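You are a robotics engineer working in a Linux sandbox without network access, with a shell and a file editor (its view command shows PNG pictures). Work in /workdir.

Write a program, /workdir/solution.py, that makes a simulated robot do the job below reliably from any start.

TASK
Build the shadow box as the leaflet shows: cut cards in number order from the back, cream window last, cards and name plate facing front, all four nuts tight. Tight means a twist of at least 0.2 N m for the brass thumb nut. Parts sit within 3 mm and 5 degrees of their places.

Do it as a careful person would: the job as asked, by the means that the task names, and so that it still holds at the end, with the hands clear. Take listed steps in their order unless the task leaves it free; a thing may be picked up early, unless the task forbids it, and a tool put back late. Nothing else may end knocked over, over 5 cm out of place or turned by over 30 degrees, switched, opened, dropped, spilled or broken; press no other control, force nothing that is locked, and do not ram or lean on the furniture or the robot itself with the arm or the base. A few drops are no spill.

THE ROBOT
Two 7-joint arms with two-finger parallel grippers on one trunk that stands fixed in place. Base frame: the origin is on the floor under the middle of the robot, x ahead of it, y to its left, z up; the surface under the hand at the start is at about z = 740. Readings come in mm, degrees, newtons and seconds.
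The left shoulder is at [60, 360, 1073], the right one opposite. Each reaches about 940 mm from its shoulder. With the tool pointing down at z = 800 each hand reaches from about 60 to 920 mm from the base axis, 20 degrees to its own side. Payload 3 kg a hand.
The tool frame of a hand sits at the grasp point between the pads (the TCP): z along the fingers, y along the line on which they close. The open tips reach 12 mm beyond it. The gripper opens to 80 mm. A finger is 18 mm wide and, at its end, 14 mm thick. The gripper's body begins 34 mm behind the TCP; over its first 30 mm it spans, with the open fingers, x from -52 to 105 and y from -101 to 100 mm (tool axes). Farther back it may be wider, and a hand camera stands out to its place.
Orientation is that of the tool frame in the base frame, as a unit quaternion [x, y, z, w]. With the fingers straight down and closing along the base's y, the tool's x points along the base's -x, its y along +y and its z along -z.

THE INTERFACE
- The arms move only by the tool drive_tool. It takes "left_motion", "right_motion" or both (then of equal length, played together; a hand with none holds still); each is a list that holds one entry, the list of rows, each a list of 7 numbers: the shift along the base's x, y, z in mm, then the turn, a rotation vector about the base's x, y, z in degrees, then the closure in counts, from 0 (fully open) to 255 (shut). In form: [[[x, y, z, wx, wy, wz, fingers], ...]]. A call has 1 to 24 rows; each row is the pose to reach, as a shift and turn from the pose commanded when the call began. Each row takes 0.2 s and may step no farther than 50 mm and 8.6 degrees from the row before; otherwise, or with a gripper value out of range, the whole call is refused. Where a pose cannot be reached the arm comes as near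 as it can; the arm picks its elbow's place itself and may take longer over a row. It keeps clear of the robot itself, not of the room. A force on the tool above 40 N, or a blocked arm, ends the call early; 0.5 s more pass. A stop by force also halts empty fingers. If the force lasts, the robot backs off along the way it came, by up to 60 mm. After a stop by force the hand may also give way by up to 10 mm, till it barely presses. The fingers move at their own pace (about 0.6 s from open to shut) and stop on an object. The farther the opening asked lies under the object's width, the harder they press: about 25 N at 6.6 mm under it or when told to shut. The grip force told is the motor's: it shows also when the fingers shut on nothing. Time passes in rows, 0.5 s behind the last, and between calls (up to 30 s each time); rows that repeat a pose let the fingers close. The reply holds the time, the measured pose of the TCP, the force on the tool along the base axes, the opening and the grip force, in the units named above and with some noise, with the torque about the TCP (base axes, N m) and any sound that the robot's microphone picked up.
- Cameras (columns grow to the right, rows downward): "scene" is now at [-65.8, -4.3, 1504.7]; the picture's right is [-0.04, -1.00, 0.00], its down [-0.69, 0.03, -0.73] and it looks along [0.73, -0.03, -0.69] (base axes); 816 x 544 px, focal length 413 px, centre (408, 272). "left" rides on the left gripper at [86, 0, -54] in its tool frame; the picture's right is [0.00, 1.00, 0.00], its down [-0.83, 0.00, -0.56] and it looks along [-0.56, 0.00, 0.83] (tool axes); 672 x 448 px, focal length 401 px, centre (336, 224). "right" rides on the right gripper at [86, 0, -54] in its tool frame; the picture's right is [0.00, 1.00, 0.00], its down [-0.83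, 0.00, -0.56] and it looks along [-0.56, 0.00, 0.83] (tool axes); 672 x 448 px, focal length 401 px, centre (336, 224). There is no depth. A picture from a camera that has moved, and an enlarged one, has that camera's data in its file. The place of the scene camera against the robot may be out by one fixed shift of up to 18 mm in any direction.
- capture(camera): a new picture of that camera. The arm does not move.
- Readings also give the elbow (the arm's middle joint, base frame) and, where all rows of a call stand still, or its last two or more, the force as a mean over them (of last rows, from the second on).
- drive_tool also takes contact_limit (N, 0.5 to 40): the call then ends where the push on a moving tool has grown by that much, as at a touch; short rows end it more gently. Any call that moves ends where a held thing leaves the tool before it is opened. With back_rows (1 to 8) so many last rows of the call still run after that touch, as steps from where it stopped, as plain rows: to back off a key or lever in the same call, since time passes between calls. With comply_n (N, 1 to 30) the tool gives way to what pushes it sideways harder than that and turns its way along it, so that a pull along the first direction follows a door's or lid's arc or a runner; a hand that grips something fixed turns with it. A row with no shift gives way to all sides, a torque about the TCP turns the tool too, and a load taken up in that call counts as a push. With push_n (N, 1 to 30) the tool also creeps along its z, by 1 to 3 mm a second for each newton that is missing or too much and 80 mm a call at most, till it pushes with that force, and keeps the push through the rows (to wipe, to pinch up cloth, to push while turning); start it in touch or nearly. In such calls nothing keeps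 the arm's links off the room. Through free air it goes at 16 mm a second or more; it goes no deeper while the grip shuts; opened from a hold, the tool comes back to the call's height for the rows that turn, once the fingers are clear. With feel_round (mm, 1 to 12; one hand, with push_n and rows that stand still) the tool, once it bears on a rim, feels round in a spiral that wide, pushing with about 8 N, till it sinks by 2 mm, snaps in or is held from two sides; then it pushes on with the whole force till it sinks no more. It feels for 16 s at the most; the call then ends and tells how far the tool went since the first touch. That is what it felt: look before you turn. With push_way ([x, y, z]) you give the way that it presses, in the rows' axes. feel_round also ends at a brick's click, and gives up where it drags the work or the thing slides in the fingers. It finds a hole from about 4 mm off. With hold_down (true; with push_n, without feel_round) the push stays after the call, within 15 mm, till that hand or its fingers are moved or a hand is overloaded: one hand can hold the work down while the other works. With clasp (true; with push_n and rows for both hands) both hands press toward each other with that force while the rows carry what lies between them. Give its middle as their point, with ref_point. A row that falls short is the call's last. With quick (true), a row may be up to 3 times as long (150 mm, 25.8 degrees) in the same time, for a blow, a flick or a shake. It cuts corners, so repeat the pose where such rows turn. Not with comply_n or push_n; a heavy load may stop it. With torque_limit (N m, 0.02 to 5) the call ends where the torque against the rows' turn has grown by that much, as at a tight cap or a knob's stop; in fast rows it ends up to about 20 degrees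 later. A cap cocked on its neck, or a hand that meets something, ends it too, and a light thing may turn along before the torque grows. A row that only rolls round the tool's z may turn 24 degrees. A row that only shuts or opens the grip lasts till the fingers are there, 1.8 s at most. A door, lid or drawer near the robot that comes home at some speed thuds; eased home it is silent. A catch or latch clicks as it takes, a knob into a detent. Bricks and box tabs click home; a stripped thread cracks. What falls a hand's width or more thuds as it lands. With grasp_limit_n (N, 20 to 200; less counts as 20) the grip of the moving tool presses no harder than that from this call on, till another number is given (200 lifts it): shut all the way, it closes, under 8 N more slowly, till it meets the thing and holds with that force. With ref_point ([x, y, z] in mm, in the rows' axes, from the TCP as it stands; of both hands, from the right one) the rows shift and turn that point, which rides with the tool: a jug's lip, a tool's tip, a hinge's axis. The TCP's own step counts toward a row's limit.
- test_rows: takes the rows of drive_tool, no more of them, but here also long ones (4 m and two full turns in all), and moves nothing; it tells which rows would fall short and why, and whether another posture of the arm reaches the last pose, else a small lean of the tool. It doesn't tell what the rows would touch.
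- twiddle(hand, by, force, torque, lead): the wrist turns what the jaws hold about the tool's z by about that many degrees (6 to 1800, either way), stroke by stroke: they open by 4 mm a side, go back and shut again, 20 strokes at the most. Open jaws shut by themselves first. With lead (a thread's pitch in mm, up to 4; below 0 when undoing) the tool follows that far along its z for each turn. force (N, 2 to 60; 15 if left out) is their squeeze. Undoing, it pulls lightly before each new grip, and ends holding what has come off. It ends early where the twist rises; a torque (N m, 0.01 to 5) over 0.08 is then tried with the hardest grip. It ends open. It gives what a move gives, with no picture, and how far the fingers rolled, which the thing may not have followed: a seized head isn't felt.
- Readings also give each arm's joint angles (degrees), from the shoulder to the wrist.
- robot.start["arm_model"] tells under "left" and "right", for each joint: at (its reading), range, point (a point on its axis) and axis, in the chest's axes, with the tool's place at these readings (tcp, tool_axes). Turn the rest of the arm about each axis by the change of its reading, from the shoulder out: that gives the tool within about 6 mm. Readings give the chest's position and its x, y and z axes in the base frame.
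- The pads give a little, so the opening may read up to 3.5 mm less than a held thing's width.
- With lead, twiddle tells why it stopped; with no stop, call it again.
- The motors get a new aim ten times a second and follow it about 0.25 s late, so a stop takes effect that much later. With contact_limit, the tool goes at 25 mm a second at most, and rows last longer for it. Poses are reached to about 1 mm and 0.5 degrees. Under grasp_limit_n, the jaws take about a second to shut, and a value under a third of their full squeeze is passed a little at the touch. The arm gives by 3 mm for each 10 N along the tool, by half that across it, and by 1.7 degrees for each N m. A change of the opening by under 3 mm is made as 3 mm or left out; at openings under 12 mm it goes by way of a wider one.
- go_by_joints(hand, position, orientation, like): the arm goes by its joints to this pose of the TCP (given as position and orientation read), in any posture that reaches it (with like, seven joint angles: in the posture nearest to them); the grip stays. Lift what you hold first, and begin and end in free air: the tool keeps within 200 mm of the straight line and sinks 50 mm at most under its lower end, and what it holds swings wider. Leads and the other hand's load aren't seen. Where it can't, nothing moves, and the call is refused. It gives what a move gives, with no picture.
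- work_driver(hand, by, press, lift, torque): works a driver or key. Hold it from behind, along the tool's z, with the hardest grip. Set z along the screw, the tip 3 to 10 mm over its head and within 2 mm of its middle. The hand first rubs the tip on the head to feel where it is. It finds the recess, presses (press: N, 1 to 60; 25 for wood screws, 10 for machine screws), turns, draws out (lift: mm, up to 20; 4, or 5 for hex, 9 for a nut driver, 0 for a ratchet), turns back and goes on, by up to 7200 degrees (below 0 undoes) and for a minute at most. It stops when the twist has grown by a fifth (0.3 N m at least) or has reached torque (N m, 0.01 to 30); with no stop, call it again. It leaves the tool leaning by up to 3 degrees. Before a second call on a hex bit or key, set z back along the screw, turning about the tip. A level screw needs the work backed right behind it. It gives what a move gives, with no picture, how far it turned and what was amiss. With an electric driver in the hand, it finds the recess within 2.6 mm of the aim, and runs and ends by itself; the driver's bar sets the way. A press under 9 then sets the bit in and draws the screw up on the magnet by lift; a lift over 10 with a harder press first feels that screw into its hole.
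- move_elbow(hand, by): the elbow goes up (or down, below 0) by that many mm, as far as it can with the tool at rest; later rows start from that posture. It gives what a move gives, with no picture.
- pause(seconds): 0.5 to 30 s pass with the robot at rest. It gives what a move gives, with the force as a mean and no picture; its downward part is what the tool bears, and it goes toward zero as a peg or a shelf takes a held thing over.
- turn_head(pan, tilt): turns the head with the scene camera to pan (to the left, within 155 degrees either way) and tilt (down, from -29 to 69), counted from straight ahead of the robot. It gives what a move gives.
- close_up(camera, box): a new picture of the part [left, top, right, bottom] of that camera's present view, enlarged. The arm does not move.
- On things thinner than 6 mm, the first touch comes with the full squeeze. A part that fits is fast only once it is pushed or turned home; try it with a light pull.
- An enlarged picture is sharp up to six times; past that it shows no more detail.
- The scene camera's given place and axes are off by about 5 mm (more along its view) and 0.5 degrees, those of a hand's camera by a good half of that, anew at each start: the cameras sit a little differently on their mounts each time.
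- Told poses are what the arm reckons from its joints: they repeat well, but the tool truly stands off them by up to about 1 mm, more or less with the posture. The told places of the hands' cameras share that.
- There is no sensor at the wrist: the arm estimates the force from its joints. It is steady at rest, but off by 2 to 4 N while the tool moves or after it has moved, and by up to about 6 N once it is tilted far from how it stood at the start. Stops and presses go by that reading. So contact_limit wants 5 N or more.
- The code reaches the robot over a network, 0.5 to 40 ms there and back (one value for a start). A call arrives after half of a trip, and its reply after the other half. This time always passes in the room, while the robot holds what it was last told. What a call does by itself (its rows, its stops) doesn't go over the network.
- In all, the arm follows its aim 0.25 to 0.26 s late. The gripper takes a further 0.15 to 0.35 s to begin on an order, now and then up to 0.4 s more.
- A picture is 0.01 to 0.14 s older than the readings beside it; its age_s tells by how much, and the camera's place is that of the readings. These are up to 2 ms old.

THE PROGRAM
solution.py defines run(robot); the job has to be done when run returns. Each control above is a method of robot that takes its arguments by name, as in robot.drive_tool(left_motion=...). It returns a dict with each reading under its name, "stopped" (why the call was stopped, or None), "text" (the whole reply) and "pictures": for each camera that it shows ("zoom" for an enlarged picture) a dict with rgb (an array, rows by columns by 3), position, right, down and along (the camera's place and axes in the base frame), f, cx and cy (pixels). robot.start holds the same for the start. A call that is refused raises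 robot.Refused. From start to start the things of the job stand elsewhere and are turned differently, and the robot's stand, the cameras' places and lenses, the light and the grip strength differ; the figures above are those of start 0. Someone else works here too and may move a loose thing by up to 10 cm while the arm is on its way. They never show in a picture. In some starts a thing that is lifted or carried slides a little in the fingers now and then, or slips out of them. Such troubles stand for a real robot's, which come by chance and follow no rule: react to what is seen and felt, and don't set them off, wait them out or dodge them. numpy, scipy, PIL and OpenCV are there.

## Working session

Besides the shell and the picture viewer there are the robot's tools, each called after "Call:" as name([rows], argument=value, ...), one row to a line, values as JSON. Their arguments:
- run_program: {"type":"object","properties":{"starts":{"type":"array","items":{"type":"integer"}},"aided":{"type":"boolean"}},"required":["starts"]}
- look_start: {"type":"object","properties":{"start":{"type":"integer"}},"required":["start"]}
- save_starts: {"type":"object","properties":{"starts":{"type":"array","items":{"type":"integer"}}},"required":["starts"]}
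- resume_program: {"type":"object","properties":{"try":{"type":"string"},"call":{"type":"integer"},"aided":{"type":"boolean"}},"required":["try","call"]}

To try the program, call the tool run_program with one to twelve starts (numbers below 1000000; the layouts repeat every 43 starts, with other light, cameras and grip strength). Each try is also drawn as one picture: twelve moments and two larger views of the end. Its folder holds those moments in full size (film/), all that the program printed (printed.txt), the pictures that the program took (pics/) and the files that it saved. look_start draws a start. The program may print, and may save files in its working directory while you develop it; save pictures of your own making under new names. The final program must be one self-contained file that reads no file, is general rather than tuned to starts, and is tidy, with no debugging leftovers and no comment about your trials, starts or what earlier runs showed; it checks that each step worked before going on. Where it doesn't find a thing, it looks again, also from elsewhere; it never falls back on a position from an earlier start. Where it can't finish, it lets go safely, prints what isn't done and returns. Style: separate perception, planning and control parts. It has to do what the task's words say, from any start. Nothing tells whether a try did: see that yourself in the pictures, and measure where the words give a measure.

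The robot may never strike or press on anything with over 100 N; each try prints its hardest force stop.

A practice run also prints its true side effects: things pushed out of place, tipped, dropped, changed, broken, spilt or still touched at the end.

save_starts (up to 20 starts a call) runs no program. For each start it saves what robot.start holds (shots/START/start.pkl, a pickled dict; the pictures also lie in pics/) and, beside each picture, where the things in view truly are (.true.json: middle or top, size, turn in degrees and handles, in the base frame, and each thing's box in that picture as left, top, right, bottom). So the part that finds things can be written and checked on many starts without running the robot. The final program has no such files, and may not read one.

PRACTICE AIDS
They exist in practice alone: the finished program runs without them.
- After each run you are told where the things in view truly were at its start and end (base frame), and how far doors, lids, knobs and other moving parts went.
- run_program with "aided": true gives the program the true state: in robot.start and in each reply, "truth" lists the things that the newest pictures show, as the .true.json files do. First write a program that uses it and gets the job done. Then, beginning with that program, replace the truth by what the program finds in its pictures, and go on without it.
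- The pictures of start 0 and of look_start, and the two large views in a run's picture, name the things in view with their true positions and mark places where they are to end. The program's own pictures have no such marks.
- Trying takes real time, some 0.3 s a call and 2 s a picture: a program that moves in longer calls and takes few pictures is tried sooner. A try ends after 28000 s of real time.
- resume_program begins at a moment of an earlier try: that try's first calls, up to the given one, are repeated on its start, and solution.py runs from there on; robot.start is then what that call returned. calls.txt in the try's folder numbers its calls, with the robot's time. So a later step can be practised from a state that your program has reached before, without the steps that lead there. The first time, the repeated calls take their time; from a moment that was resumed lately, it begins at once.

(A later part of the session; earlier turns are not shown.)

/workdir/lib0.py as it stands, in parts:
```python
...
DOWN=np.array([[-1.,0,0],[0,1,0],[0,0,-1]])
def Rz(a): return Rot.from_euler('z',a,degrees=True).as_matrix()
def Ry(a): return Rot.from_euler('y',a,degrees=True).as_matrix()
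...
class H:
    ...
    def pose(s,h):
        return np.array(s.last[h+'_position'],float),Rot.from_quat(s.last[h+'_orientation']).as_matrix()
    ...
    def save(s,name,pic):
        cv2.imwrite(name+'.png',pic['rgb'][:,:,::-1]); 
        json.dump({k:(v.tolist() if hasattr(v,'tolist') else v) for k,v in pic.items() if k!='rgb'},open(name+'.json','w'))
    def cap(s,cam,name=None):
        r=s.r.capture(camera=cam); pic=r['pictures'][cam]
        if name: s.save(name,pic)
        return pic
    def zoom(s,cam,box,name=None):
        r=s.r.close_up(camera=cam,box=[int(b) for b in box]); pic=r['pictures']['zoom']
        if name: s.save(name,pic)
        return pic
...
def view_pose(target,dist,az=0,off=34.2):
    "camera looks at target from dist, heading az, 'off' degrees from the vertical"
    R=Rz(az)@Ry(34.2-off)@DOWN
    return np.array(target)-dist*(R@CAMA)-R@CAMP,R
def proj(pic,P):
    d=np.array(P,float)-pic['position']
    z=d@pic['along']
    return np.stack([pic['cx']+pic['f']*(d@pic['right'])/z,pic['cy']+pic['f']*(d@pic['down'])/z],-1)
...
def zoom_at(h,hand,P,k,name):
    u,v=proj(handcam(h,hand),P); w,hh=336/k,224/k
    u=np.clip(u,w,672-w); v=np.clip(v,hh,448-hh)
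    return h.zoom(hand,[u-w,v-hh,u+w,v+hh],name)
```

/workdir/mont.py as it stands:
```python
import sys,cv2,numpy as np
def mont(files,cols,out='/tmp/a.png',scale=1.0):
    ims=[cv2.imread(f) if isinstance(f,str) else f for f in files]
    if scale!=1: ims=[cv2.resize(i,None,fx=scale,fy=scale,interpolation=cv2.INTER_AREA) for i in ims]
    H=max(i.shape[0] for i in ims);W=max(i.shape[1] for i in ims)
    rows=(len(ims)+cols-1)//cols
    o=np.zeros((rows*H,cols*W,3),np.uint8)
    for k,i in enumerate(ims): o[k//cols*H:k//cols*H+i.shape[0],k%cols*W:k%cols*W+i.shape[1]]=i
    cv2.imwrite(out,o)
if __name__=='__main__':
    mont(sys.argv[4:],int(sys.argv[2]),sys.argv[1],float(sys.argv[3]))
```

```bash
cd /workdir; cat > lib1.py <<'E'
from lib0 import *
import time
class M(H):
    def rows(s,h,p,R,n):
        p0,R0=s.pose(h); rv=Rot.from_matrix(R@R0.T).as_rotvec(degrees=True)
        return [[*map(float,(p-p0)*(k+1)/n),*map(float,rv*(k+1)/n),s.g[h]] for k in range(n)]
    def mv(s,tg,step=45,astep=8,hold=1,**kw):
        tg={h:(s.pose(h)[0] if p is None else np.array(p,float),s.pose(h)[1] if R is None else R) for h,(p,R) in tg.items()}
        n=1
        for h,(p,R) in tg.items():
            p0,R0=s.pose(h)
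            n=max(n,int(np.ceil(np.linalg.norm(p-p0)/step)),int(np.ceil(np.degrees(Rot.from_matrix(R@R0.T).magnitude())/astep)))
        while n>0:
            m=min(n,24-hold)
            a={h+'_motion':[(lambda r:r+[r[-1]]*hold)(s.rows(h,p,R,n)[:m])] for h,(p,R) in tg.items()}
            s.last=s.r.drive_tool(**a,**kw); n-=m
            if s.last['stopped']: print('STOP',s.last['stopped']); break
        for h,(p,R) in tg.items():
            p0,R0=s.pose(h)
            print(f"t={s.last['time']:.1f}",h,p.round(1),'err',(p0-p).round(1),Rot.from_matrix(R0@R.T).as_rotvec(degrees=True).round(2),'F',s.last[h+'_ft_force'],'w',s.last[h+'_gripper_width'],s.last[h+'_gripper_force'])
        return s.last
    def grip(s,**w):
        for h,x in w.items(): s.g[h]=int(round(255*(1-x/80)))
        s.last=s.r.drive_tool(**{h+'_motion':[[[0,0,0,0,0,0,s.g[h]]]*2] for h in w})
        print(f"t={s.last['time']:.1f}",'grip',[(s.last[h+'_gripper_width'],s.last[h+'_gripper_force'],s.last[h+'_ft_force']) for h in w])
    def truth(s,name):
        r=s.r.capture(camera='scene')
        for t in r['truth']:
            if name in t['name']: print('  truth',t['name'],t['centre'],t['yaw'],t['tilt'])
        return [t for t in r['truth'] if name in t['name']]
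def rods(c,yaw):
    return [np.array([c[0],c[1],889])+Rz(yaw)@[sx*87,6+sy*62,0] for sx,sy in [(-1,-1),(1,-1),(1,1),(-1,1)]]
E
cat > solution.py <<'E'
import sys,os
sys.path.insert(0,'/workdir')
from lib1 import *
def run(robot):
    t0=time.time()
    h=M(robot)
    b=[t for t in robot.start['truth'] if 'base' in t['name']][0]
    r=rods(b['centre'],b['yaw']); r.sort(key=lambda p:p[0]); L,Rr=sorted(r[:2],key=lambda p:-p[1])
    RL,RR=Rz(-90)@DOWN,Rz(90)@DOWN
    h.grip(left=40,right=40)
    h.mv({'left':(L+[0,0,60],RL),'right':(Rr+[0,0,60],RR)}); print(h.last['text'])
    h.mv({'left':(None,RL),'right':(None,RR)})
    h.mv({'left':(L+[0,0,-15],RL),'right':(Rr+[0,0,-15],RR)},step=20)
    h.grip(left=0,right=0)
    h.cap('left','l0');h.cap('right','r0');h.truth('base')
    d=np.array([-230,0,-15.])
    h.mv({'left':(L+d,RL),'right':(Rr+d,RR)},step=15)
    h.truth('base')
    c=(L+Rr)/2+d+[62,0,0]
    for a in (10,20,30,40):
        h.mv({'left':(c+Rz(a)@(L+d-c),RL),'right':(c+Rz(a)@(Rr+d-c),RR)},step=15)
    print(h.last['text'])
    h.truth('base')
    h.grip(left=40,right=40)
    h.mv({k:(h.pose(k)[0]+[0,0,100],None) for k in ('left','right')})
    h.mv({'right':([450,-450,1050],DOWN)})
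    h.truth('base')
    # push the rack from the front
    c=[t for t in robot.start['truth'] if 'red' in t['name']][0]['centre']
    h.grip(left=0)
    Rp=Rz(180)@DOWN
    h.mv({'left':([c[0]-130,c[1]-20,950],RL)})
    Rp=Ry(-35)@DOWN
    h.mv({'left':([c[0]-130,c[1]-20,950],DOWN)})
    h.mv({'left':([c[0]-100,c[1]-20,950],Rp)})
    h.mv({'left':([c[0]-70,c[1]-20,763],Rp)},step=25)
    h.cap('left','l1')
    h.mv({'left':([c[0]-20,c[1]-20,763],Rp)},step=5,contact_limit=25)
    h.truth('red')
    h.mv({'left':([c[0]-100,c[1]-20,950],Rp)})
    print('real',time.time()-t0)
E
```

```text
(no output)
```

Call:
run_program(starts=[0], aided=true)

```text
start 0: the program ran to its end; ended at 39 s after 28 calls; force stops 0; side effects: none; picture: runs/006_start0/film.png
truly, at the start (base frame, mm): shadow box base middle [723.0, 22.0, 814.0], turned -170.0 degrees; grooved side middle [715.0, 172.0, 808.0], turned 90.0 degrees; grooved side middle [715.0, -369.0, 814.0], turned -90.0 degrees; blue cut card middle [787.0, 287.0, 807.0], turned -90.0 degrees; yellow cut card middle [622.0, 287.0, 807.0], turned -90.0 degrees; purple cut card middle [717.0, 287.0, 807.0], turned -90.0 degrees; teal cut card middle [835.0, 287.0, 807.0], turned -90.0 degrees; beige cut card middle [670.0, 287.0, 807.0], turned -90.0 degrees; brown cut card middle [764.0, 287.0, 807.0], turned -90.0 degrees; red cut card middle [599.0, 287.0, 807.0], turned -90.0 degrees; white cut card middle [693.0, 287.0, 807.0], turned -90.0 degrees; pink cut card middle [811.0, 287.0, 807.0], turned -90.0 degrees; green cut card middle [646.0, 287.0, 808.0], turned -90.0 degrees; cream window card middle [740.0, 287.0, 808.0], turned -90.0 degrees; clear top plate middle [763.0,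 -238.0, 784.0], turned -90.0 degrees; brass name plate middle [610.0, -238.0, 769.0], turned -90.0 degrees
truly, at the end (base frame, mm): shadow box base middle [483.0, 43.0, 814.0], turned -137.0 degrees; grooved side middle [715.0, 172.0, 808.0], turned 90.0 degrees; grooved side middle [715.0, -369.0, 814.0], turned -90.0 degrees; blue cut card middle [787.0, 287.0, 807.0], turned -90.0 degrees; yellow cut card middle [622.0, 287.0, 807.0], turned -90.0 degrees; purple cut card middle [717.0, 287.0, 807.0], turned -90.0 degrees; beige cut card middle [670.0, 287.0, 807.0], turned -90.0 degrees; brown cut card middle [764.0, 287.0, 807.0], turned -90.0 degrees; red cut card middle [599.0, 287.0, 807.0], turned -90.0 degrees; white cut card middle [693.0, 287.0, 807.0], turned -90.0 degrees; green cut card middle [646.0, 287.0, 808.0], turned -90.0 degrees; cream window card middle [740.0, 287.0, 808.0], turned -90.0 degrees; clear top plate middle [763.0, -238.0, 784.0], turned -90.0 degrees; brass name plate middle [610.0, -238.0, 769.0], turned -90.0 degrees; brass thumb nut middle [659.0, -172.0, 764.0], turned -90.0 degrees; brass thumb nut middle [659.0, -218.0, 764.0], turned -90.0 degrees
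right [456.5 -77.5 874. ] err [-0.4  1.3  0.4] [0.08 0.08 0.  ] F [-3.6, 3.2, 0.5] w 5.8 25.1
t=19.0 left [375.4   1.  874. ] err [0.9 0.5 0.4] [-0.08 -0.08 -0.  ] F [5.9, 0.3, 1.0] w 5.9 24.5
t=19.0 right [470.4 -78.7 874. ] err [0.1 0.  0.4] [0.   0.   0.16] F [-4.6, 1.6, -2.4] w 5.9 25.3
time: 19.0
left_position: [376.3, 1.5, 874.4]
left_orientation: [0.707, 0.707, 0.0, 0.001]
left_ft_force: [5.9, 0.3, 1.0]
left_moment: [-0.15, 0.35, 0.25]
left_gripper_width: 5.9
left_gripper_force: 24.5
left_joint angles: [-9.8, 15.6, 55.8, 141.1, -24.6, 32.2, -23.9]
left_elbow: [198.9, 314.9, 1364.9]
right_position: [470.5, -78.7, 874.4]
right_orientation: [0.708, -0.706, 0.0, 0.0]
right_ft_force: [-4.6, 1.6, -2.4]
right_moment: [-0.17, 0.15, -0.06]
right_gripper_width: 5.9
right_gripper_force: 25.3
right_joint angles: [-16.1, 16.9, 48.6, 137.2, -23.3, 33.6, -39.2]
right_elbow: [216.1, -341.0, 1359.2]
left joints allow a turn about the tool's z of: [210.0, -150.0]
right joints allow a turn about the tool's z of: [0.0, -190.0]
chest position: [0.1, 0.2, 1073.1]
chest axes: [[1.0, 0.0, -0.0001], [0.0, 1.0, 0.0], [0.0001, 0.0, 1.0]]
head pan, tilt: [-2.5, 43.3]
  truth shadow box base [475.0, 27.0, 815.0] -131.0 0
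t=21.4 grip [(39.8, 0.1, [1.3, 1.4, 1.3]), (39.8, 0.0, [1.8, 0.3, -0.5])]
t=22.6 left [3.768e+02 9.000e-01 9.740e+02] err [ -0.4   0.2 -90.4] [-0.   -0.    0.08] F [0.6, -0.7, 0.6] w 39.8 0.1
t=22.6 right [470.8 -79.3 974.4] err [  0.8  -0.6 -67. ] [ 0.   -0.16 -0.16] F [1.1, 0.2, -1.6] w 39.8 0.0
t=25.8 right [ 450. -450. 1050.] err [-1.2 -0.3  0.4] [ 0.11 -0.11 -0.11] F [0.8, 0.4, 0.3] w 39.8 0.1
  truth shadow box base [475.0, 27.0, 814.0] -131.0 0
t=27.1 grip [(5.8, 24.4, [0.4, 0.8, 1.0])]
STOP stopped in row 3 (left hand): the held thing left the tool; the commanded pose is now the measured one
t=28.3 left [469. 267. 950.] err [ -57.  -162.   -39.9] [-0.24 -0.08 -0.08] F [-0.4, -1.5, 0.4] w 0.0 19.7
t=31.4 left [469. 267. 950.] err [ 0.2 -0.1  0. ] [-0.23 -0.23  0.  ] F [-0.2, -0.5, 0.1] w 0.0 19.8
t=33.1 left [499. 267. 950.] err [-0.1  0.  -0.1] [0.22 0.2  0.07] F [-0.3, 0.0, 1.8] w 0.0 19.7
t=35.5 left [529. 267. 763.] err [-9.5 -0.4 65.2] [0.26 0.45 0.32] F [0.9, 0.0, 0.4] w 0.0 19.4
t=36.9 left [579. 267. 763.] err [-49.7   0.1  55.9] [0.37 0.45 0.36] F [-0.1, 0.6, 1.1] w 0.0 19.6
  truth red cut card [599.0, 287.0, 807.0] -90.0 2
t=38.7 left [499. 267. 950.] err [-0.3 -0.5 -0.2] [-0.04 -0.17 -0.25] F [2.1, 1.0, 1.2] w 0.0 19.3
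real 41.66270923614502
```

```bash
cd /workdir/runs; ls; grep -E "^(t=|  truth|STOP|real)" $(ls -d */ | tail -1)printed.txt
```

```text
002_start1
004_start0
005_start6
006_start0
t=1.4 grip [(40.0, 0.0, [0.0, -0.1, 0.0]), (40.0, 0.0, [-0.1, -0.2, -0.2])]
t=5.4 left [627.6  62.  949. ] err [-0.1 -0.6 -0.3] [-0.08 -0.08 -0.  ] F [0.9, -0.3, 0.9] w 40.0 0.0
t=5.4 right [649.1 -60.1 949. ] err [ 0.6 -0.4  0.2] [0.24 0.08 0.  ] F [-0.3, 0.3, -2.2] w 40.0 0.0
t=6.3 left [627.5  61.4 948.7] err [-0.2  0.5  0.2] [-0.08 -0.08  0.16] F [1.1, -0.8, 1.3] w 40.0 0.0
t=6.3 right [649.7 -60.5 949.2] err [-0.1  0.2  0.2] [-0.32  0.16  0.  ] F [-0.9, 0.5, -1.2] w 40.0 0.1
t=7.8 left [627.6  62.  874. ] err [-0.3  0.1  0.4] [ 0.16  0.   -0.16] F [0.1, -0.9, 1.2] w 40.0 0.0
t=7.8 right [649.1 -60.1 874. ] err [-0.4  0.7 -0.4] [ 0.16 -0.32  0.  ] F [0.7, 0.9, -1.1] w 40.0 0.0
t=9.3 grip [(5.9, 25.0, [-0.8, -0.8, 0.9]), (5.9, 25.0, [1.5, -0.4, 0.1])]
  truth shadow box base [723.0, 21.0, 814.0] -170.0 0
t=13.5 left [397.6  62.  874. ] err [ 0.4 -0.1 -0.8] [-0.    0.16 -0.16] F [0.4, -1.6, 0.9] w 5.9 25.1
t=13.5 right [419.1 -60.1 874. ] err [-0.4 -0.4 -0.7] [ 0.16 -0.    0.  ] F [-0.6, 0.9, -0.5] w 5.9 24.8
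  truth shadow box base [493.0, 19.0, 815.0] -171.0 0
t=14.7 left [388.1  48.5 874. ] err [0.6 0.6 0. ] [-0.    0.16  0.16] F [4.0, -0.3, 1.1] w 5.8 25.2
t=14.7 right [430.5 -68.  874. ] err [ 0.8 -0.1  0.2] [ 0.16  0.16 -0.16] F [-1.2, 0.3, -1.0] w 5.8 24.9
t=15.8 left [381.1  33.5 874. ] err [-0.4 -0.5 -0.2] [-0.08  0.08  0.16] F [2.4, 1.3, 0.1] w 5.9 25.2
t=15.8 right [443.1 -73.9 874. ] err [-0.5 -0.4 -0.5] [-0.49 -0.16  0.  ] F [-1.5, -1.8, -1.3] w 5.9 25.2
t=16.9 left [376.8  17.5 874. ] err [1.5 1.7 0.1] [-0.08 -0.08 -0.16] F [5.0, -1.7, 0.5] w 5.8 25.0
t=16.9 right [456.5 -77.5 874. ] err [-0.4  1.3  0.4] [0.08 0.08 0.  ] F [-3.6, 3.2, 0.5] w 5.8 25.1
t=19.0 left [375.4   1.  874. ] err [0.9 0.5 0.4] [-0.08 -0.08 -0.  ] F [5.9, 0.3, 1.0] w 5.9 24.5
t=19.0 right [470.4 -78.7 874. ] err [0.1 0.  0.4] [0.   0.   0.16] F [-4.6, 1.6, -2.4] w 5.9 25.3
  truth shadow box base [475.0, 27.0, 815.0] -131.0 0
t=21.4 grip [(39.8, 0.1, [1.3, 1.4, 1.3]), (39.8, 0.0, [1.8, 0.3, -0.5])]
t=22.6 left [3.768e+02 9.000e-01 9.740e+02] err [ -0.4   0.2 -90.4] [-0.   -0.    0.08] F [0.6, -0.7, 0.6] w 39.8 0.1
t=22.6 right [470.8 -79.3 974.4] err [  0.8  -0.6 -67. ] [ 0.   -0.16 -0.16] F [1.1, 0.2, -1.6] w 39.8 0.0
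t=25.8 right [ 450. -450. 1050.] err [-1.2 -0.3  0.4] [ 0.11 -0.11 -0.11] F [0.8, 0.4, 0.3] w 39.8 0.1
  truth shadow box base [475.0, 27.0, 814.0] -131.0 0
t=27.1 grip [(5.8, 24.4, [0.4, 0.8, 1.0])]
STOP stopped in row 3 (left hand): the held thing left the tool; the commanded pose is now the measured one
t=28.3 left [469. 267. 950.] err [ -57.  -162.   -39.9] [-0.24 -0.08 -0.08] F [-0.4, -1.5, 0.4] w 0.0 19.7
t=31.4 left [469. 267. 950.] err [ 0.2 -0.1  0. ] [-0.23 -0.23  0.  ] F [-0.2, -0.5, 0.1] w 0.0 19.8
t=33.1 left [499. 267. 950.] err [-0.1  0.  -0.1] [0.22 0.2  0.07] F [-0.3, 0.0, 1.8] w 0.0 19.7
t=35.5 left [529. 267. 763.] err [-9.5 -0.4 65.2] [0.26 0.45 0.32] F [0.9, 0.0, 0.4] w 0.0 19.4
t=36.9 left [579. 267. 763.] err [-49.7   0.1  55.9] [0.37 0.45 0.36] F [-0.1, 0.6, 1.1] w 0.0 19.6
  truth red cut card [599.0, 287.0, 807.0] -90.0 2
t=38.7 left [499. 267. 950.] err [-0.3 -0.5 -0.2] [-0.04 -0.17 -0.25] F [2.1, 1.0, 1.2] w 0.0 19.3
real 41.66270923614502
```

```bash
cd /workdir; cat runs/006_start0/calls.txt | tr '\n' ';'; cat > solution.py <<'E'
import sys,os
sys.path.insert(0,'/workdir')
from lib1 import *
def brief(r): return '\n'.join(l for l in r['text'].split('\n') if not any(k in l for k in ('orientation','_ft_','moment','gripper','chest','head pan','mean force')))
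def run(robot):
    h=M(robot); h.g=dict(left=128,right=128)
    print(brief(robot.start))
    r=robot.test_rows(left_motion=[[[0,0,100,0,0,0,128]]],right_motion=[[[0,0,100,0,0,0,128]]]); print(r)
    r=robot.test_rows(left_motion=[[[0,0,100,0,0,0,128]]]); print(r['text'])
    r=robot.test_rows(right_motion=[[[0,0,100,0,0,0,128]]]); print(r['text'])
    h.mv({k:(h.pose(k)[0]+[0,0,100],None) for k in ('left','right')}); print(brief(h.last))
    h.cap('scene','s')
    h.mv({'right':([450,-450,1050],DOWN)})
    h.mv({'left':(h.pose('left')[0]+[0,0,100],None)})
    h.grip(left=0)
    c=[599,287]
    Rp=Ry(-35)@DOWN
    h.mv({'left':([c[0]-130,c[1]-20,950],DOWN)})
    h.mv({'left':([c[0]-100,c[1]-20,950],Rp)})
    r=robot.test_rows(left_motion=[[[30,0,-160,0,0,0,255]]]); print(r['text'])
    h.mv({'left':([c[0]-70,c[1]-20,800],Rp)},step=25); print(brief(h.last))
    h.mv({'left':([c[0]-70,c[1]-20,900],Rp)},step=25)
    h.mv({'left':([c[0]-150,c[1]-20,900],DOWN)},step=25)
    h.mv({'left':([c[0]-150,c[1]-20,900],Rz(-90)@DOWN)},step=25)
    Rp=Ry(-30)@Rz(-90)@DOWN
    h.mv({'left':([c[0]-70,c[1]-20,900],Rp)},step=25)
    h.mv({'left':([c[0]-70,c[1]-20,770],Rp)},step=25); print(brief(h.last))
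    h.cap('left','l1')
    h.cap('scene','s2')
E
```

```text
1 1.4 s drive_tool;2 5.4 s drive_tool;3 6.3 s drive_tool;4 7.8 s drive_tool;5 9.3 s drive_tool;6 9.4 s capture;7 9.4 s capture;8 9.4 s capture;9 13.5 s drive_tool;10 13.6 s capture;11 14.7 s drive_tool;12 15.8 s drive_tool;13 16.9 s drive_tool;14 19.0 s drive_tool;15 19.0 s capture;16 21.4 s drive_tool;17 22.6 s drive_tool;18 25.8 s drive_tool;19 25.8 s capture;20 27.1 s drive_tool;21 28.3 s drive_tool;22 31.4 s drive_tool;23 33.1 s drive_tool;24 35.5 s drive_tool;25 35.6 s capture;26 36.9 s drive_tool;27 36.9 s capture;28 38.7 s drive_tool;
```

Call:
resume_program(try="006_start0", call=16, aided=true)

```text
start 0: the program ran to its end; ended at 46 s after 19 calls; force stops 0; side effects: none; picture: runs/007_start0/film.png
truly, at the start (base frame, mm): shadow box base middle [723.0, 22.0, 814.0], turned -170.0 degrees; grooved side middle [715.0, 172.0, 808.0], turned 90.0 degrees; grooved side middle [715.0, -369.0, 814.0], turned -90.0 degrees; blue cut card middle [787.0, 287.0, 807.0], turned -90.0 degrees; yellow cut card middle [622.0, 287.0, 807.0], turned -90.0 degrees; purple cut card middle [717.0, 287.0, 807.0], turned -90.0 degrees; teal cut card middle [835.0, 287.0, 807.0], turned -90.0 degrees; beige cut card middle [670.0, 287.0, 807.0], turned -90.0 degrees; brown cut card middle [764.0, 287.0, 807.0], turned -90.0 degrees; red cut card middle [599.0, 287.0, 807.0], turned -90.0 degrees; white cut card middle [693.0, 287.0, 807.0], turned -90.0 degrees; pink cut card middle [811.0, 287.0, 807.0], turned -90.0 degrees; green cut card middle [646.0, 287.0, 808.0], turned -90.0 degrees; cream window card middle [740.0, 287.0, 808.0], turned -90.0 degrees; clear top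 plate middle [763.0, -238.0, 784.0], turned -90.0 degrees; brass name plate middle [610.0, -238.0, 769.0], turned -90.0 degrees
truly, at the end (base frame, mm): shadow box base middle [475.0, 27.0, 814.0], turned -131.0 degrees; grooved side middle [715.0, 172.0, 808.0], turned 90.0 degrees; grooved side middle [715.0, -369.0, 814.0], turned -90.0 degrees; blue cut card middle [787.0, 287.0, 807.0], turned -90.0 degrees; yellow cut card middle [622.0, 287.0, 807.0], turned -90.0 degrees; purple cut card middle [717.0, 287.0, 807.0], turned -90.0 degrees; teal cut card middle [835.0, 287.0, 807.0], turned -90.0 degrees; beige cut card middle [670.0, 287.0, 807.0], turned -90.0 degrees; brown cut card middle [764.0, 287.0, 807.0], turned -90.0 degrees; red cut card middle [599.0, 287.0, 807.0], turned -90.0 degrees; white cut card middle [693.0, 287.0, 807.0], turned -90.0 degrees; pink cut card middle [811.0, 287.0, 807.0], turned -90.0 degrees; green cut card middle [646.0, 287.0, 808.0], turned -90.0 degrees; cream window card middle [740.0, 287.0, 808.0], turned -90.0 degrees; clear top plate middle [763.0, -238.0, 784.0], turned -90.0 degrees; brass name plate middle [610.0, -238.0, 769.0], turned -90.0 degrees
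4.9, 1368.8]
left hand out of reach, approached as far as the arm can: row 1 (row 1: the arm would meet the other arm; short by 24.0 mm and 0.0 degrees)
right_position: [470.9, -79.5, 907.9]
right_joint angles: [-38.7, 22.2, 71.8, 136.0, -32.7, 41.4, -32.7]
right_elbow: [221.2, -388.0, 1356.1]
left joints allow a turn about the tool's z of: [210.0, -150.0]
right joints allow a turn about the tool's z of: [40.0, -100.0]
t=26.0 right [ 450. -450. 1050.] err [ 0.3  0.2 -0.1] [0.23 0.   0.11] F [-0.3, 1.1, 0.3] w 39.8 0.1
t=27.3 left [3.761e+02 9.000e-01 9.843e+02] err [-0.7  0.3 -0.1] [0. 0. 0.] F [0.4, 1.1, -0.6] w 39.8 0.0
t=28.6 grip [(0.0, 19.8, [0.5, 1.1, -0.6])]
t=31.8 left [469. 267. 950.] err [ 0.4  0.  -0.3] [-0.11  0.23  0.  ] F [0.7, -1.5, 1.2] w 0.0 19.3
t=33.5 left [499. 267. 950.] err [-0.3  0.5  0.2] [ 0.12 -0.17  0.4 ] F [0.7, 0.5, 1.1] w 0.0 19.3
left hand would fall short: row 1 (row 1: joint 6 at its end (1 is at the shoulder); short by 39.0 mm and 0.0 degrees; another posture of the arm reaches the last pose)
t=35.9 left [529. 267. 800.] err [-4.3 -0.1 26.3] [-0.04  0.09 -0.25] F [0.6, 0.4, 2.6] w 0.0 19.4
time: 35.9
left_position: [524.7, 266.9, 826.3]
left_joint angles: [-135.7, -26.4, 150.5, 156.5, -1.5, -32.9, 22.5]
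left_elbow: [234.9, 246.1, 1324.1]
left hand out of reach, approached as far as the arm can: row 6 (row 6: joint 6 at its end (1 is at the shoulder); short by 5.0 mm and 0.0 degrees)
right_position: [450.0, -449.9, 1050.0]
right_joint angles: [-134.9, 41.4, 126.9, 145.0, -34.8, 67.2, 15.0]
right_elbow: [-14.0, -528.1, 1342.9]
left joints allow a turn about the tool's z of: [240.0, -100.0]
t=37.2 left [529. 267. 900.] err [-0.4 -0.4  0.5] [-0.03 -0.02  0.11] F [-0.3, 1.5, -0.1] w 0.0 19.8
t=39.1 left [449. 267. 900.] err [0.4 0.  0. ] [0.   0.11 0.  ] F [2.3, 0.0, 1.0] w 0.0 19.3
t=42.2 left [449. 267. 900.] err [ 0.1 -0.1 -0.2] [0.16 0.   0.16] F [1.2, -0.3, 0.5] w 0.0 20.0
t=44.1 left [529. 267. 900.] err [ 0.   0.1 -0.2] [ 0.2   0.16 -0.11] F [-0.2, 0.9, 0.7] w 0.0 19.6
t=46.0 left [529. 267. 770.] err [-0.3 -0.1  0.6] [-0.3  -0.25  0.17] F [1.0, 0.9, 2.9] w 0.0 19.2
time: 46.0
left_position: [528.7, 266.9, 770.6]
left_joint angles: [-141.3, -35.7, 154.5, 150.7, -7.8, -32.8, -60.9]
left_elbow: [272.9, 235.0, 1286.0]
right_position: [450.1, -449.8, 1050.0]
right_joint angles: [-134.8, 41.4, 126.9, 145.0, -34.8, 67.2, 15.0]
right_elbow: [-14.0, -528.1, 1342.9]
left joints allow a turn about the tool's z of: [150.0, -190.0]
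```

```bash
cd /workdir; cat >> lib1.py <<'E'
def brief(r): return '\n'.join(l for l in r['text'].split('\n') if not any(k in l for k in ('orientation','_ft_','moment','gripper','chest','head pan','mean force')))
E
cat > solution.py <<'E'
import sys,os
sys.path.insert(0,'/workdir')
from lib1 import *
def run(robot):
    h=M(robot)
    b=[t for t in robot.start['truth'] if 'base' in t['name']][0]
    r=rods(b['centre'],b['yaw']); r.sort(key=lambda p:p[0]); P=r[0]
    h.mv({'left':([500,400,1050],DOWN)})
    h.grip(right=40)
    h.mv({'right':(P+[0,0,60],DOWN)})
    h.mv({'right':(P+[0,0,-15],DOWN)},step=20)
    h.grip(right=0)
    for i in range(1,5):
        h.mv({'right':(P+[-50*i,0,-15],DOWN)},step=15); print(h.last['right_moment']); b=h.truth('base')[0]
    c=np.array(b['centre'],float); p=h.pose('right')[0]
    for a in (10,20,30,40,50,60):
        h.mv({'right':(c+Rz(a)@(p-c),Rz(a)@DOWN)},step=8,astep=4); print(h.last['right_moment'])
        if a%20==0: h.truth('base')
    h.zoom('scene',[200,100,600,366],'hand')
    h.grip(right=40)
    h.mv({'right':(h.pose('right')[0]+[0,0,100],None)})
    h.mv({'right':([450,-450,1050],DOWN)})
    s=np.array([815,172,864.])
    h.grip(left=44)
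    h.mv({'left':(s+[0,0,80],DOWN)})
    h.mv({'left':(s+[0,0,-10],DOWN)},step=20)
    h.grip(left=0); h.cap('left','held')
    for i in range(1,4):
        h.mv({'left':(s+[-15*i,0,-10],DOWN)},step=5,contact_limit=20); print(h.last['left_moment'])
    h.truth('red');h.truth('side');h.truth('teal')
    h.zoom('scene',[200,100,600,366],'hand2')
    h.grip(left=44)
    h.mv({'left':(h.pose('left')[0]+[0,0,100],None)})
E
```

```text
(no output)
```

Call:
run_program(starts=[18], aided=true)

```text
start 18: the program ran to its end; ended at 44 s after 40 calls; force stops 0; side effects: none; picture: runs/008_start18/film.png
truly, at the start (base frame, mm): shadow box base middle [747.0, 12.0, 814.0], turned -162.0 degrees; grooved side middle [815.0, 172.0, 808.0], turned 90.0 degrees; grooved side middle [815.0, -369.0, 814.0], turned -90.0 degrees; blue cut card middle [887.0, 287.0, 807.0], turned -90.0 degrees; yellow cut card middle [722.0, 287.0, 807.0], turned -90.0 degrees; purple cut card middle [817.0, 287.0, 807.0], turned -90.0 degrees; teal cut card middle [935.0, 287.0, 807.0], turned -90.0 degrees; beige cut card middle [770.0, 287.0, 807.0], turned -90.0 degrees; brown cut card middle [864.0, 287.0, 807.0], turned -90.0 degrees; red cut card middle [699.0, 287.0, 807.0], turned -90.0 degrees; white cut card middle [793.0, 287.0, 807.0], turned -90.0 degrees; pink cut card middle [911.0, 287.0, 807.0], turned -90.0 degrees; green cut card middle [746.0, 287.0, 808.0], turned -90.0 degrees; cream window card middle [840.0, 287.0, 808.0], turned -90.0 degrees; clear top plate middle [863.0, -238.0, 784.0], turned -90.0 degrees; brass name plate middle [710.0, -238.0, 769.0], turned -90.0 degrees
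truly, at the end (base frame, mm): shadow box base middle [595.0, -4.0, 814.0], turned -120.0 degrees; grooved side middle [814.0, 173.0, 808.0], turned 90.0 degrees; grooved side middle [815.0, -369.0, 814.0], turned -90.0 degrees; blue cut card middle [888.0, 287.0, 807.0], turned -90.0 degrees; yellow cut card middle [722.0, 288.0, 807.0], turned -90.0 degrees; purple cut card middle [817.0, 288.0, 807.0], turned -90.0 degrees; teal cut card middle [935.0, 287.0, 807.0], turned -90.0 degrees; beige cut card middle [769.0, 288.0, 807.0], turned -90.0 degrees; brown cut card middle [864.0, 287.0, 807.0], turned -90.0 degrees; red cut card middle [699.0, 289.0, 807.0], turned -90.0 degrees; white cut card middle [793.0, 288.0, 807.0], turned -90.0 degrees; pink cut card middle [911.0, 287.0, 807.0], turned -90.0 degrees; green cut card middle [746.0, 288.0, 807.0], turned -90.0 degrees; cream window card middle [840.0, 288.0, 807.0], turned -90.0 degrees; clear top plate middle [863.0, -238.0, 784.0], turned -90.0 degrees; brass name plate middle [710.0, -238.0, 769.0], turned -90.0 degrees
5.0 0
t=12.8 right [497.   38.4 874. ] err [ 0.   0.  -0.1] [0.   0.11 0.11] F [0.7, -0.2, 0.7] w 6.0 25.6
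[0.04, 0.04, -0.01]
  truth shadow box base [602.0, 32.0, 815.0] -151.0 0
t=14.4 right [447.   38.4 874. ] err [0.2 0.  0.8] [0.   0.   0.23] F [1.7, -0.6, 0.0] w 5.8 25.6
[0.08, 0.03, -0.05]
  truth shadow box base [553.0, 41.0, 815.0] -146.0 0
t=15.8 right [449.3  20.1 874.8] err [-1.3 -0.4 -0.1] [ 0.02 -0.23 -0.24] F [-2.4, -0.4, -0.5] w 6.0 25.9
[0.07, 0.09, 0.02]
t=17.2 right [454.5   2.4 874.8] err [ 0.9 -0.1  0.6] [-0.02  0.11 -0.08] F [-3.0, -0.9, 0.2] w 6.0 25.9
[-0.04, 0.01, -0.02]
  truth shadow box base [558.0, 22.0, 815.0] -137.0 0
t=18.6 right [462.7 -14.2 874.8] err [ 0.3  0.1 -0.2] [-0.11 -0.03  0.27] F [-1.7, 0.1, -0.3] w 5.8 26.0
[-0.24, -0.19, -0.08]
t=19.9 right [473.6 -29.  874.8] err [-0.1  0.3  0.1] [ 0.11  0.04 -0.38] F [-2.8, -0.8, -0.1] w 5.8 25.8
[0.04, -0.01, -0.1]
  truth shadow box base [572.0, 6.0, 815.0] -129.0 0
t=21.3 right [487.  -41.7 874.8] err [-0.4 -0.7 -0.1] [0.   0.   0.16] F [-2.1, -0.7, 0.3] w 6.0 25.8
[0.02, 0.08, 0.04]
t=22.6 right [502.4 -51.9 874.8] err [ 1.   0.2 -0.2] [ 0.06 -0.1  -0.1 ] F [-2.4, -0.4, 0.6] w 5.8 26.1
[-0.13, -0.07, 0.02]
  truth shadow box base [595.0, -4.0, 815.0] -120.0 0
t=24.9 grip [(39.8, 0.1, [-0.3, 0.0, 0.7])]
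t=26.2 right [502.3 -51.7 974. ] err [ 0.3 -0.3  0.5] [-0.02  0.26  0.  ] F [-0.1, -0.3, -0.9] w 39.8 0.0
t=29.0 right [ 450. -450. 1050.] err [-0.2  0.  -0.2] [ 0.11 -0.34  0.  ] F [-1.2, 0.9, 0.7] w 39.8 0.0
t=30.3 grip [(44.0, 0.1, [-1.1, 1.4, 1.0])]
t=33.0 left [815. 172. 944.] err [ 0.1  0.  -0.6] [0. 0. 0.] F [-0.5, 0.9, 2.9] w 44.0 0.0
t=34.8 left [815. 172. 854.] err [0.1 0.3 0.8] [0. 0. 0.] F [-0.3, -0.2, 1.2] w 44.0 0.0
t=36.3 grip [(24.0, 26.4, [-1.0, 0.3, 1.6])]
t=37.9 left [800. 172. 854.] err [3.5 0.5 7.3] [ 0.   -0.69 -0.23] F [8.7, -0.3, 11.6] w 24.0 26.5
[0.19, 0.23, -0.19]
t=39.5 left [785. 172. 854.] err [2.7 0.5 6.1] [-0.11 -0.69 -0.23] F [11.7, 2.0, 19.4] w 24.0 26.2
[0.16, 0.0, -0.44]
t=41.0 left [770. 172. 854.] err [-0.9  0.7 -0.4] [0.   0.34 0.34] F [7.0, 3.6, 18.8] w 24.0 25.6
[0.17, -0.24, -0.13]
  truth red cut card [699.0, 289.0, 807.0] -90.0 3
  truth grooved side [798.0, 173.0, 827.0] 90.0 17
  truth grooved side [815.0, -369.0, 814.0] -90.0 0
  truth teal cut card [935.0, 287.0, 807.0] -90.0 2
t=43.0 grip [(44.0, 0.1, [-0.4, 0.3, 0.3])]
t=44.4 left [769.3 172.8 953.6] err [ -6.   -1.2 -13.2] [-0.12  1.03  0.  ] F [-1.2, 0.9, 2.9] w 44.0 0.1
```

```bash
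cd /workdir/runs/008_start18; grep -E "^(t=|  truth|STOP|real)" printed.txt | head -16; python3 /workdir/mont.py /tmp/a.png 2 0.9 hand.png hand2.png held.png
```

```text
t=1.2 left [ 500.  400. 1050.] err [ 0.2 -0.1  0.2] [ 0.   -0.11  0.  ] F [-0.7, 0.3, 1.1] w 80.0 0.0
t=2.5 grip [(40.0, 0.0, [0.6, -1.2, 0.0])]
t=4.4 right [647.   38.4 949. ] err [-0.1 -0.1 -0.1] [ 0.   -0.23  0.11] F [0.2, -1.3, -0.1] w 40.0 0.1
t=6.0 right [647.   38.4 874. ] err [ 0.5  0.2 -0.3] [-0.11  0.11  0.11] F [0.3, -0.5, 0.6] w 40.0 0.1
t=7.3 grip [(5.8, 26.3, [-0.2, -0.8, 0.6])]
t=9.6 right [597.   38.4 874. ] err [0.3 0.7 0.6] [ 0.11  0.11 -0.46] F [1.3, -2.1, 0.0] w 6.0 26.3
  truth shadow box base [701.0, 26.0, 816.0] -155.0 0
t=11.2 right [547.   38.4 874. ] err [ 0.2  0.1 -0.5] [0.   0.   0.11] F [0.9, -1.1, -0.8] w 6.0 25.8
  truth shadow box base [652.0, 26.0, 815.0] -155.0 0
t=12.8 right [497.   38.4 874. ] err [ 0.   0.  -0.1] [0.   0.11 0.11] F [0.7, -0.2, 0.7] w 6.0 25.6
  truth shadow box base [602.0, 32.0, 815.0] -151.0 0
t=14.4 right [447.   38.4 874. ] err [0.2 0.  0.8] [0.   0.   0.23] F [1.7, -0.6, 0.0] w 5.8 25.6
  truth shadow box base [553.0, 41.0, 815.0] -146.0 0
t=15.8 right [449.3  20.1 874.8] err [-1.3 -0.4 -0.1] [ 0.02 -0.23 -0.24] F [-2.4, -0.4, -0.5] w 6.0 25.9
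t=17.2 right [454.5   2.4 874.8] err [ 0.9 -0.1  0.6] [-0.02  0.11 -0.08] F [-3.0, -0.9, 0.2] w 6.0 25.9
  truth shadow box base [558.0, 22.0, 815.0] -137.0 0
```

View /tmp/a.png

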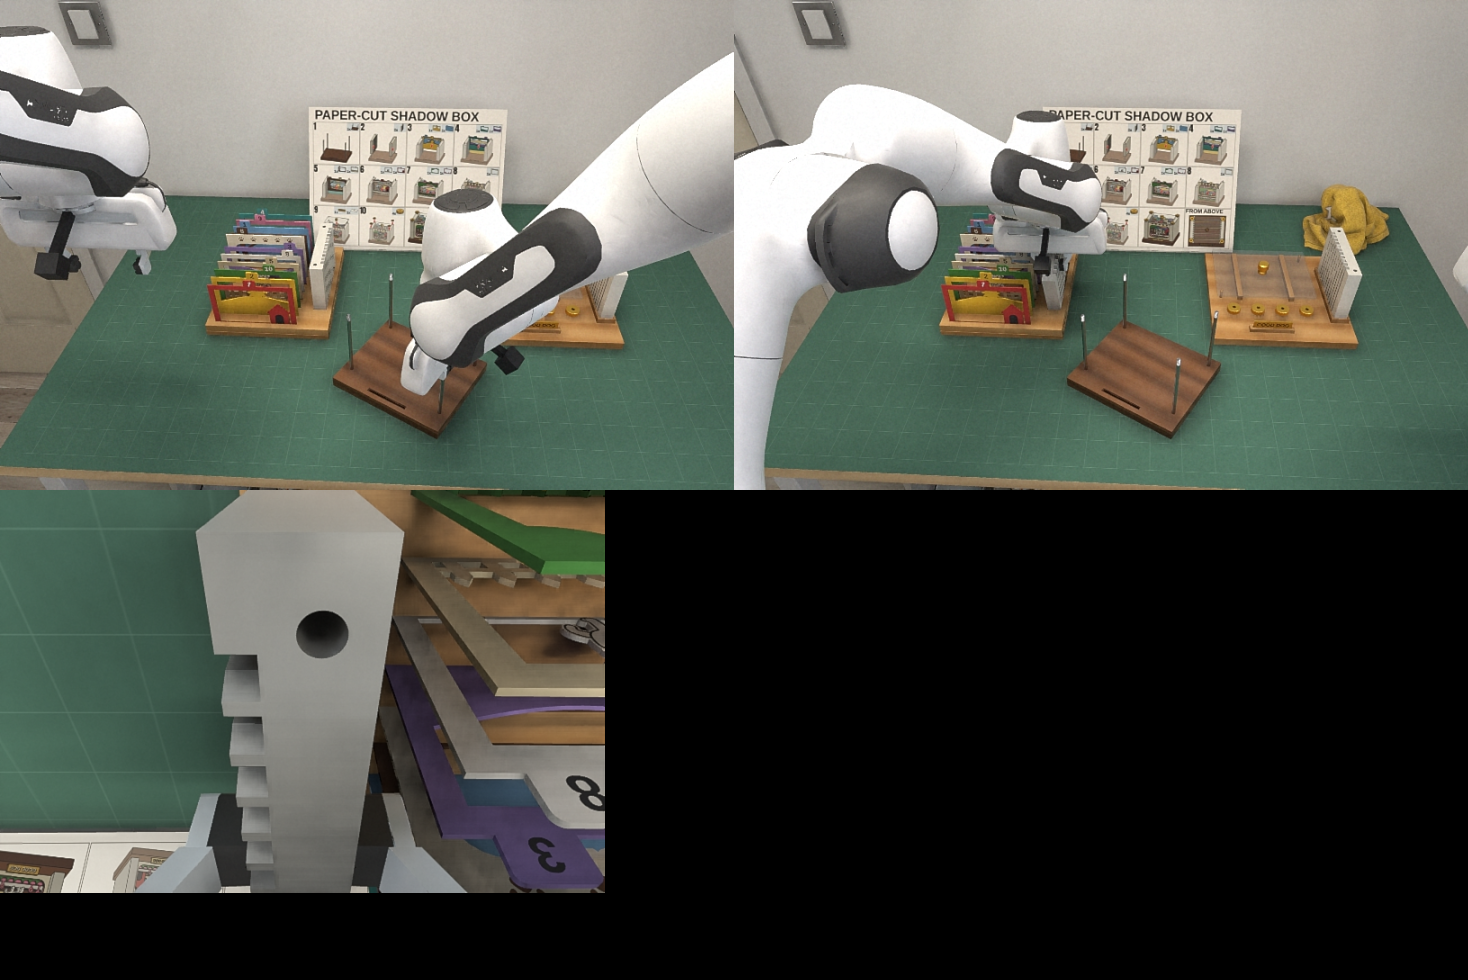

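```bash
cd /workdir; cat >> lib1.py <<'E'
def _cap(s,cam,name=None):
    r=s.r.capture(camera=cam); pic=dict(r['pictures'][cam]); s.last=r if 'left_position' in r else s.last
    pic['cam']=cam; pic['read']={k:v for k,v in s.last.items() if k not in('pictures','text','truth')}
    if name: s.save(name,pic)
    return pic
def _zoom(s,cam,box,name=None):
    r=s.r.close_up(camera=cam,box=[int(b) for b in box]); pic=dict(r['pictures']['zoom']); s.last=r if 'left_position' in r else s.last
    pic['cam']=cam; pic['read']={k:v for k,v in s.last.items() if k not in('pictures','text','truth')}
    if name: s.save(name,pic)
    return pic
M.cap=_cap; M.zoom=_zoom
def szoom(h,P,k,name):
    u,v=proj(h.r.start['pictures']['scene'],P); w,hh=408/k,272/k
    return h.zoom('scene',[u-w,v-hh,u+w,v+hh],name)
E
cat > solution.py <<'E'
import sys,os
sys.path.insert(0,'/workdir')
from lib1 import *
def run(robot):
    h=M(robot)
    b=[t for t in robot.start['truth'] if 'base' in t['name']][0]
    x0,y0=[t for t in robot.start['truth'] if 'red' in t['name']][0]['centre'][:2]
    h.mv({'left':([450,480,1080],DOWN),'right':([450,-480,1080],DOWN)})
    print(robot.capture(camera='scene').keys())
    szoom(h,[x0+100,y0-270,780],2,'sc_all')
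    szoom(h,[x0+100,y0-20,790],4,'sc_rack');szoom(h,b['centre'],4,'sc_base');szoom(h,[x0+100,y0-540,790],4,'sc_tray')
    for hand,P,sg in (('right',[min(x0+20,680),y0-430,1000],1),('left',[min(x0+20,680),y0-100,1020],-1)):
        for i,a in enumerate((-70,0,80,160)):
            h.mv({hand:(P,Rz(sg*a)@DOWN)},hold=2); h.cap(hand,f'{hand}_cal{i}')
        h.mv({hand:(np.array(P)+[-130,0,0],DOWN)},hold=2); h.cap(hand,f'{hand}_cal4')
        h.mv({hand:([450,-sg*480,1080],DOWN)})
    r=rods(b['centre'],b['yaw']); r.sort(key=lambda p:p[0]); L,Rr=sorted(r[:2],key=lambda p:-p[1])
    RL,RR=Rx(-15)@Rz(-90)@DOWN,Rx(15)@Rz(90)@DOWN
    h.grip(left=40,right=40)
    h.mv({'left':(L+[0,0,60],RL),'right':(Rr+[0,0,60],RR)}); print(brief(h.last))
    h.mv({'left':(L+[0,0,-10],RL),'right':(Rr+[0,0,-10],RR)},step=20)
    h.grip(left=0,right=0)
    d=np.array([500-b['centre'][0],0,-10.])
    h.mv({'left':(L+d,RL),'right':(Rr+d,RR)},step=15); print(brief(h.last))
    h.grip(left=40,right=40)
    h.mv({k:(h.pose(k)[0]+[0,0,100],None) for k in ('left','right')})
    h.mv({'right':([450,-480,1080],DOWN)})
    s=np.array([x0+116,y0-115,864.])
    h.grip(left=44)
    h.mv({'left':(s+[0,0,80],DOWN)}); h.cap('left','side_hover')
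    h.mv({'left':(s+[0,0,-8],DOWN)},step=20)
    h.grip(left=0); h.cap('left','held0')
    h.mv({'left':(s+[0,0,40],DOWN)},step=8,hold=4); h.cap('left','held1'); print(h.last['left_ft_force'])
    h.mv({'left':(s+[-30,0,140],DOWN)},step=20)
    T=np.array([x0-170,y0+60,740+112-8.])
    h.mv({'left':(T+[0,0,150],DOWN)},step=30)
    print('steps')
    p=h.pose('left')[0]
    for dd in ([.3,0,0],[.3,0,0],[.3,0,0],[0,.3,0],[0,.3,0],[0,.3,0],[-.5,0,0],[0,-.5,0],[0,0,0],[0,0,0],[0,0,0],[0,0,-3],[0,0,-3],[0,0,-3]):
        h.last=robot.drive_tool(left_motion=[[[*dd,0,0,0,255]]*2]); print(dd,(h.pose('left')[0]-p).round(1))
    szoom(h,T+[0,0,90],5,'sc_side')
    h.mv({'left':(T+[0,0,10],DOWN)},step=30)
    h.mv({'left':(T+[0,0,-3],DOWN)},step=3,contact_limit=8)
    h.grip(left=44)
    h.mv({'left':(T+[0,0,120],DOWN)},step=30)
    p,R=view_pose(s+[0,0,-100],260,0,25); h.mv({'left':(p,R)}); h.cap('left','pocket'); zoom_at(h,'left',s+[0,0,-100],2,'pocket2')
    szoom(h,s+[0,0,-100],6,'sc_pocket')
E
```

```text
(no output)
```

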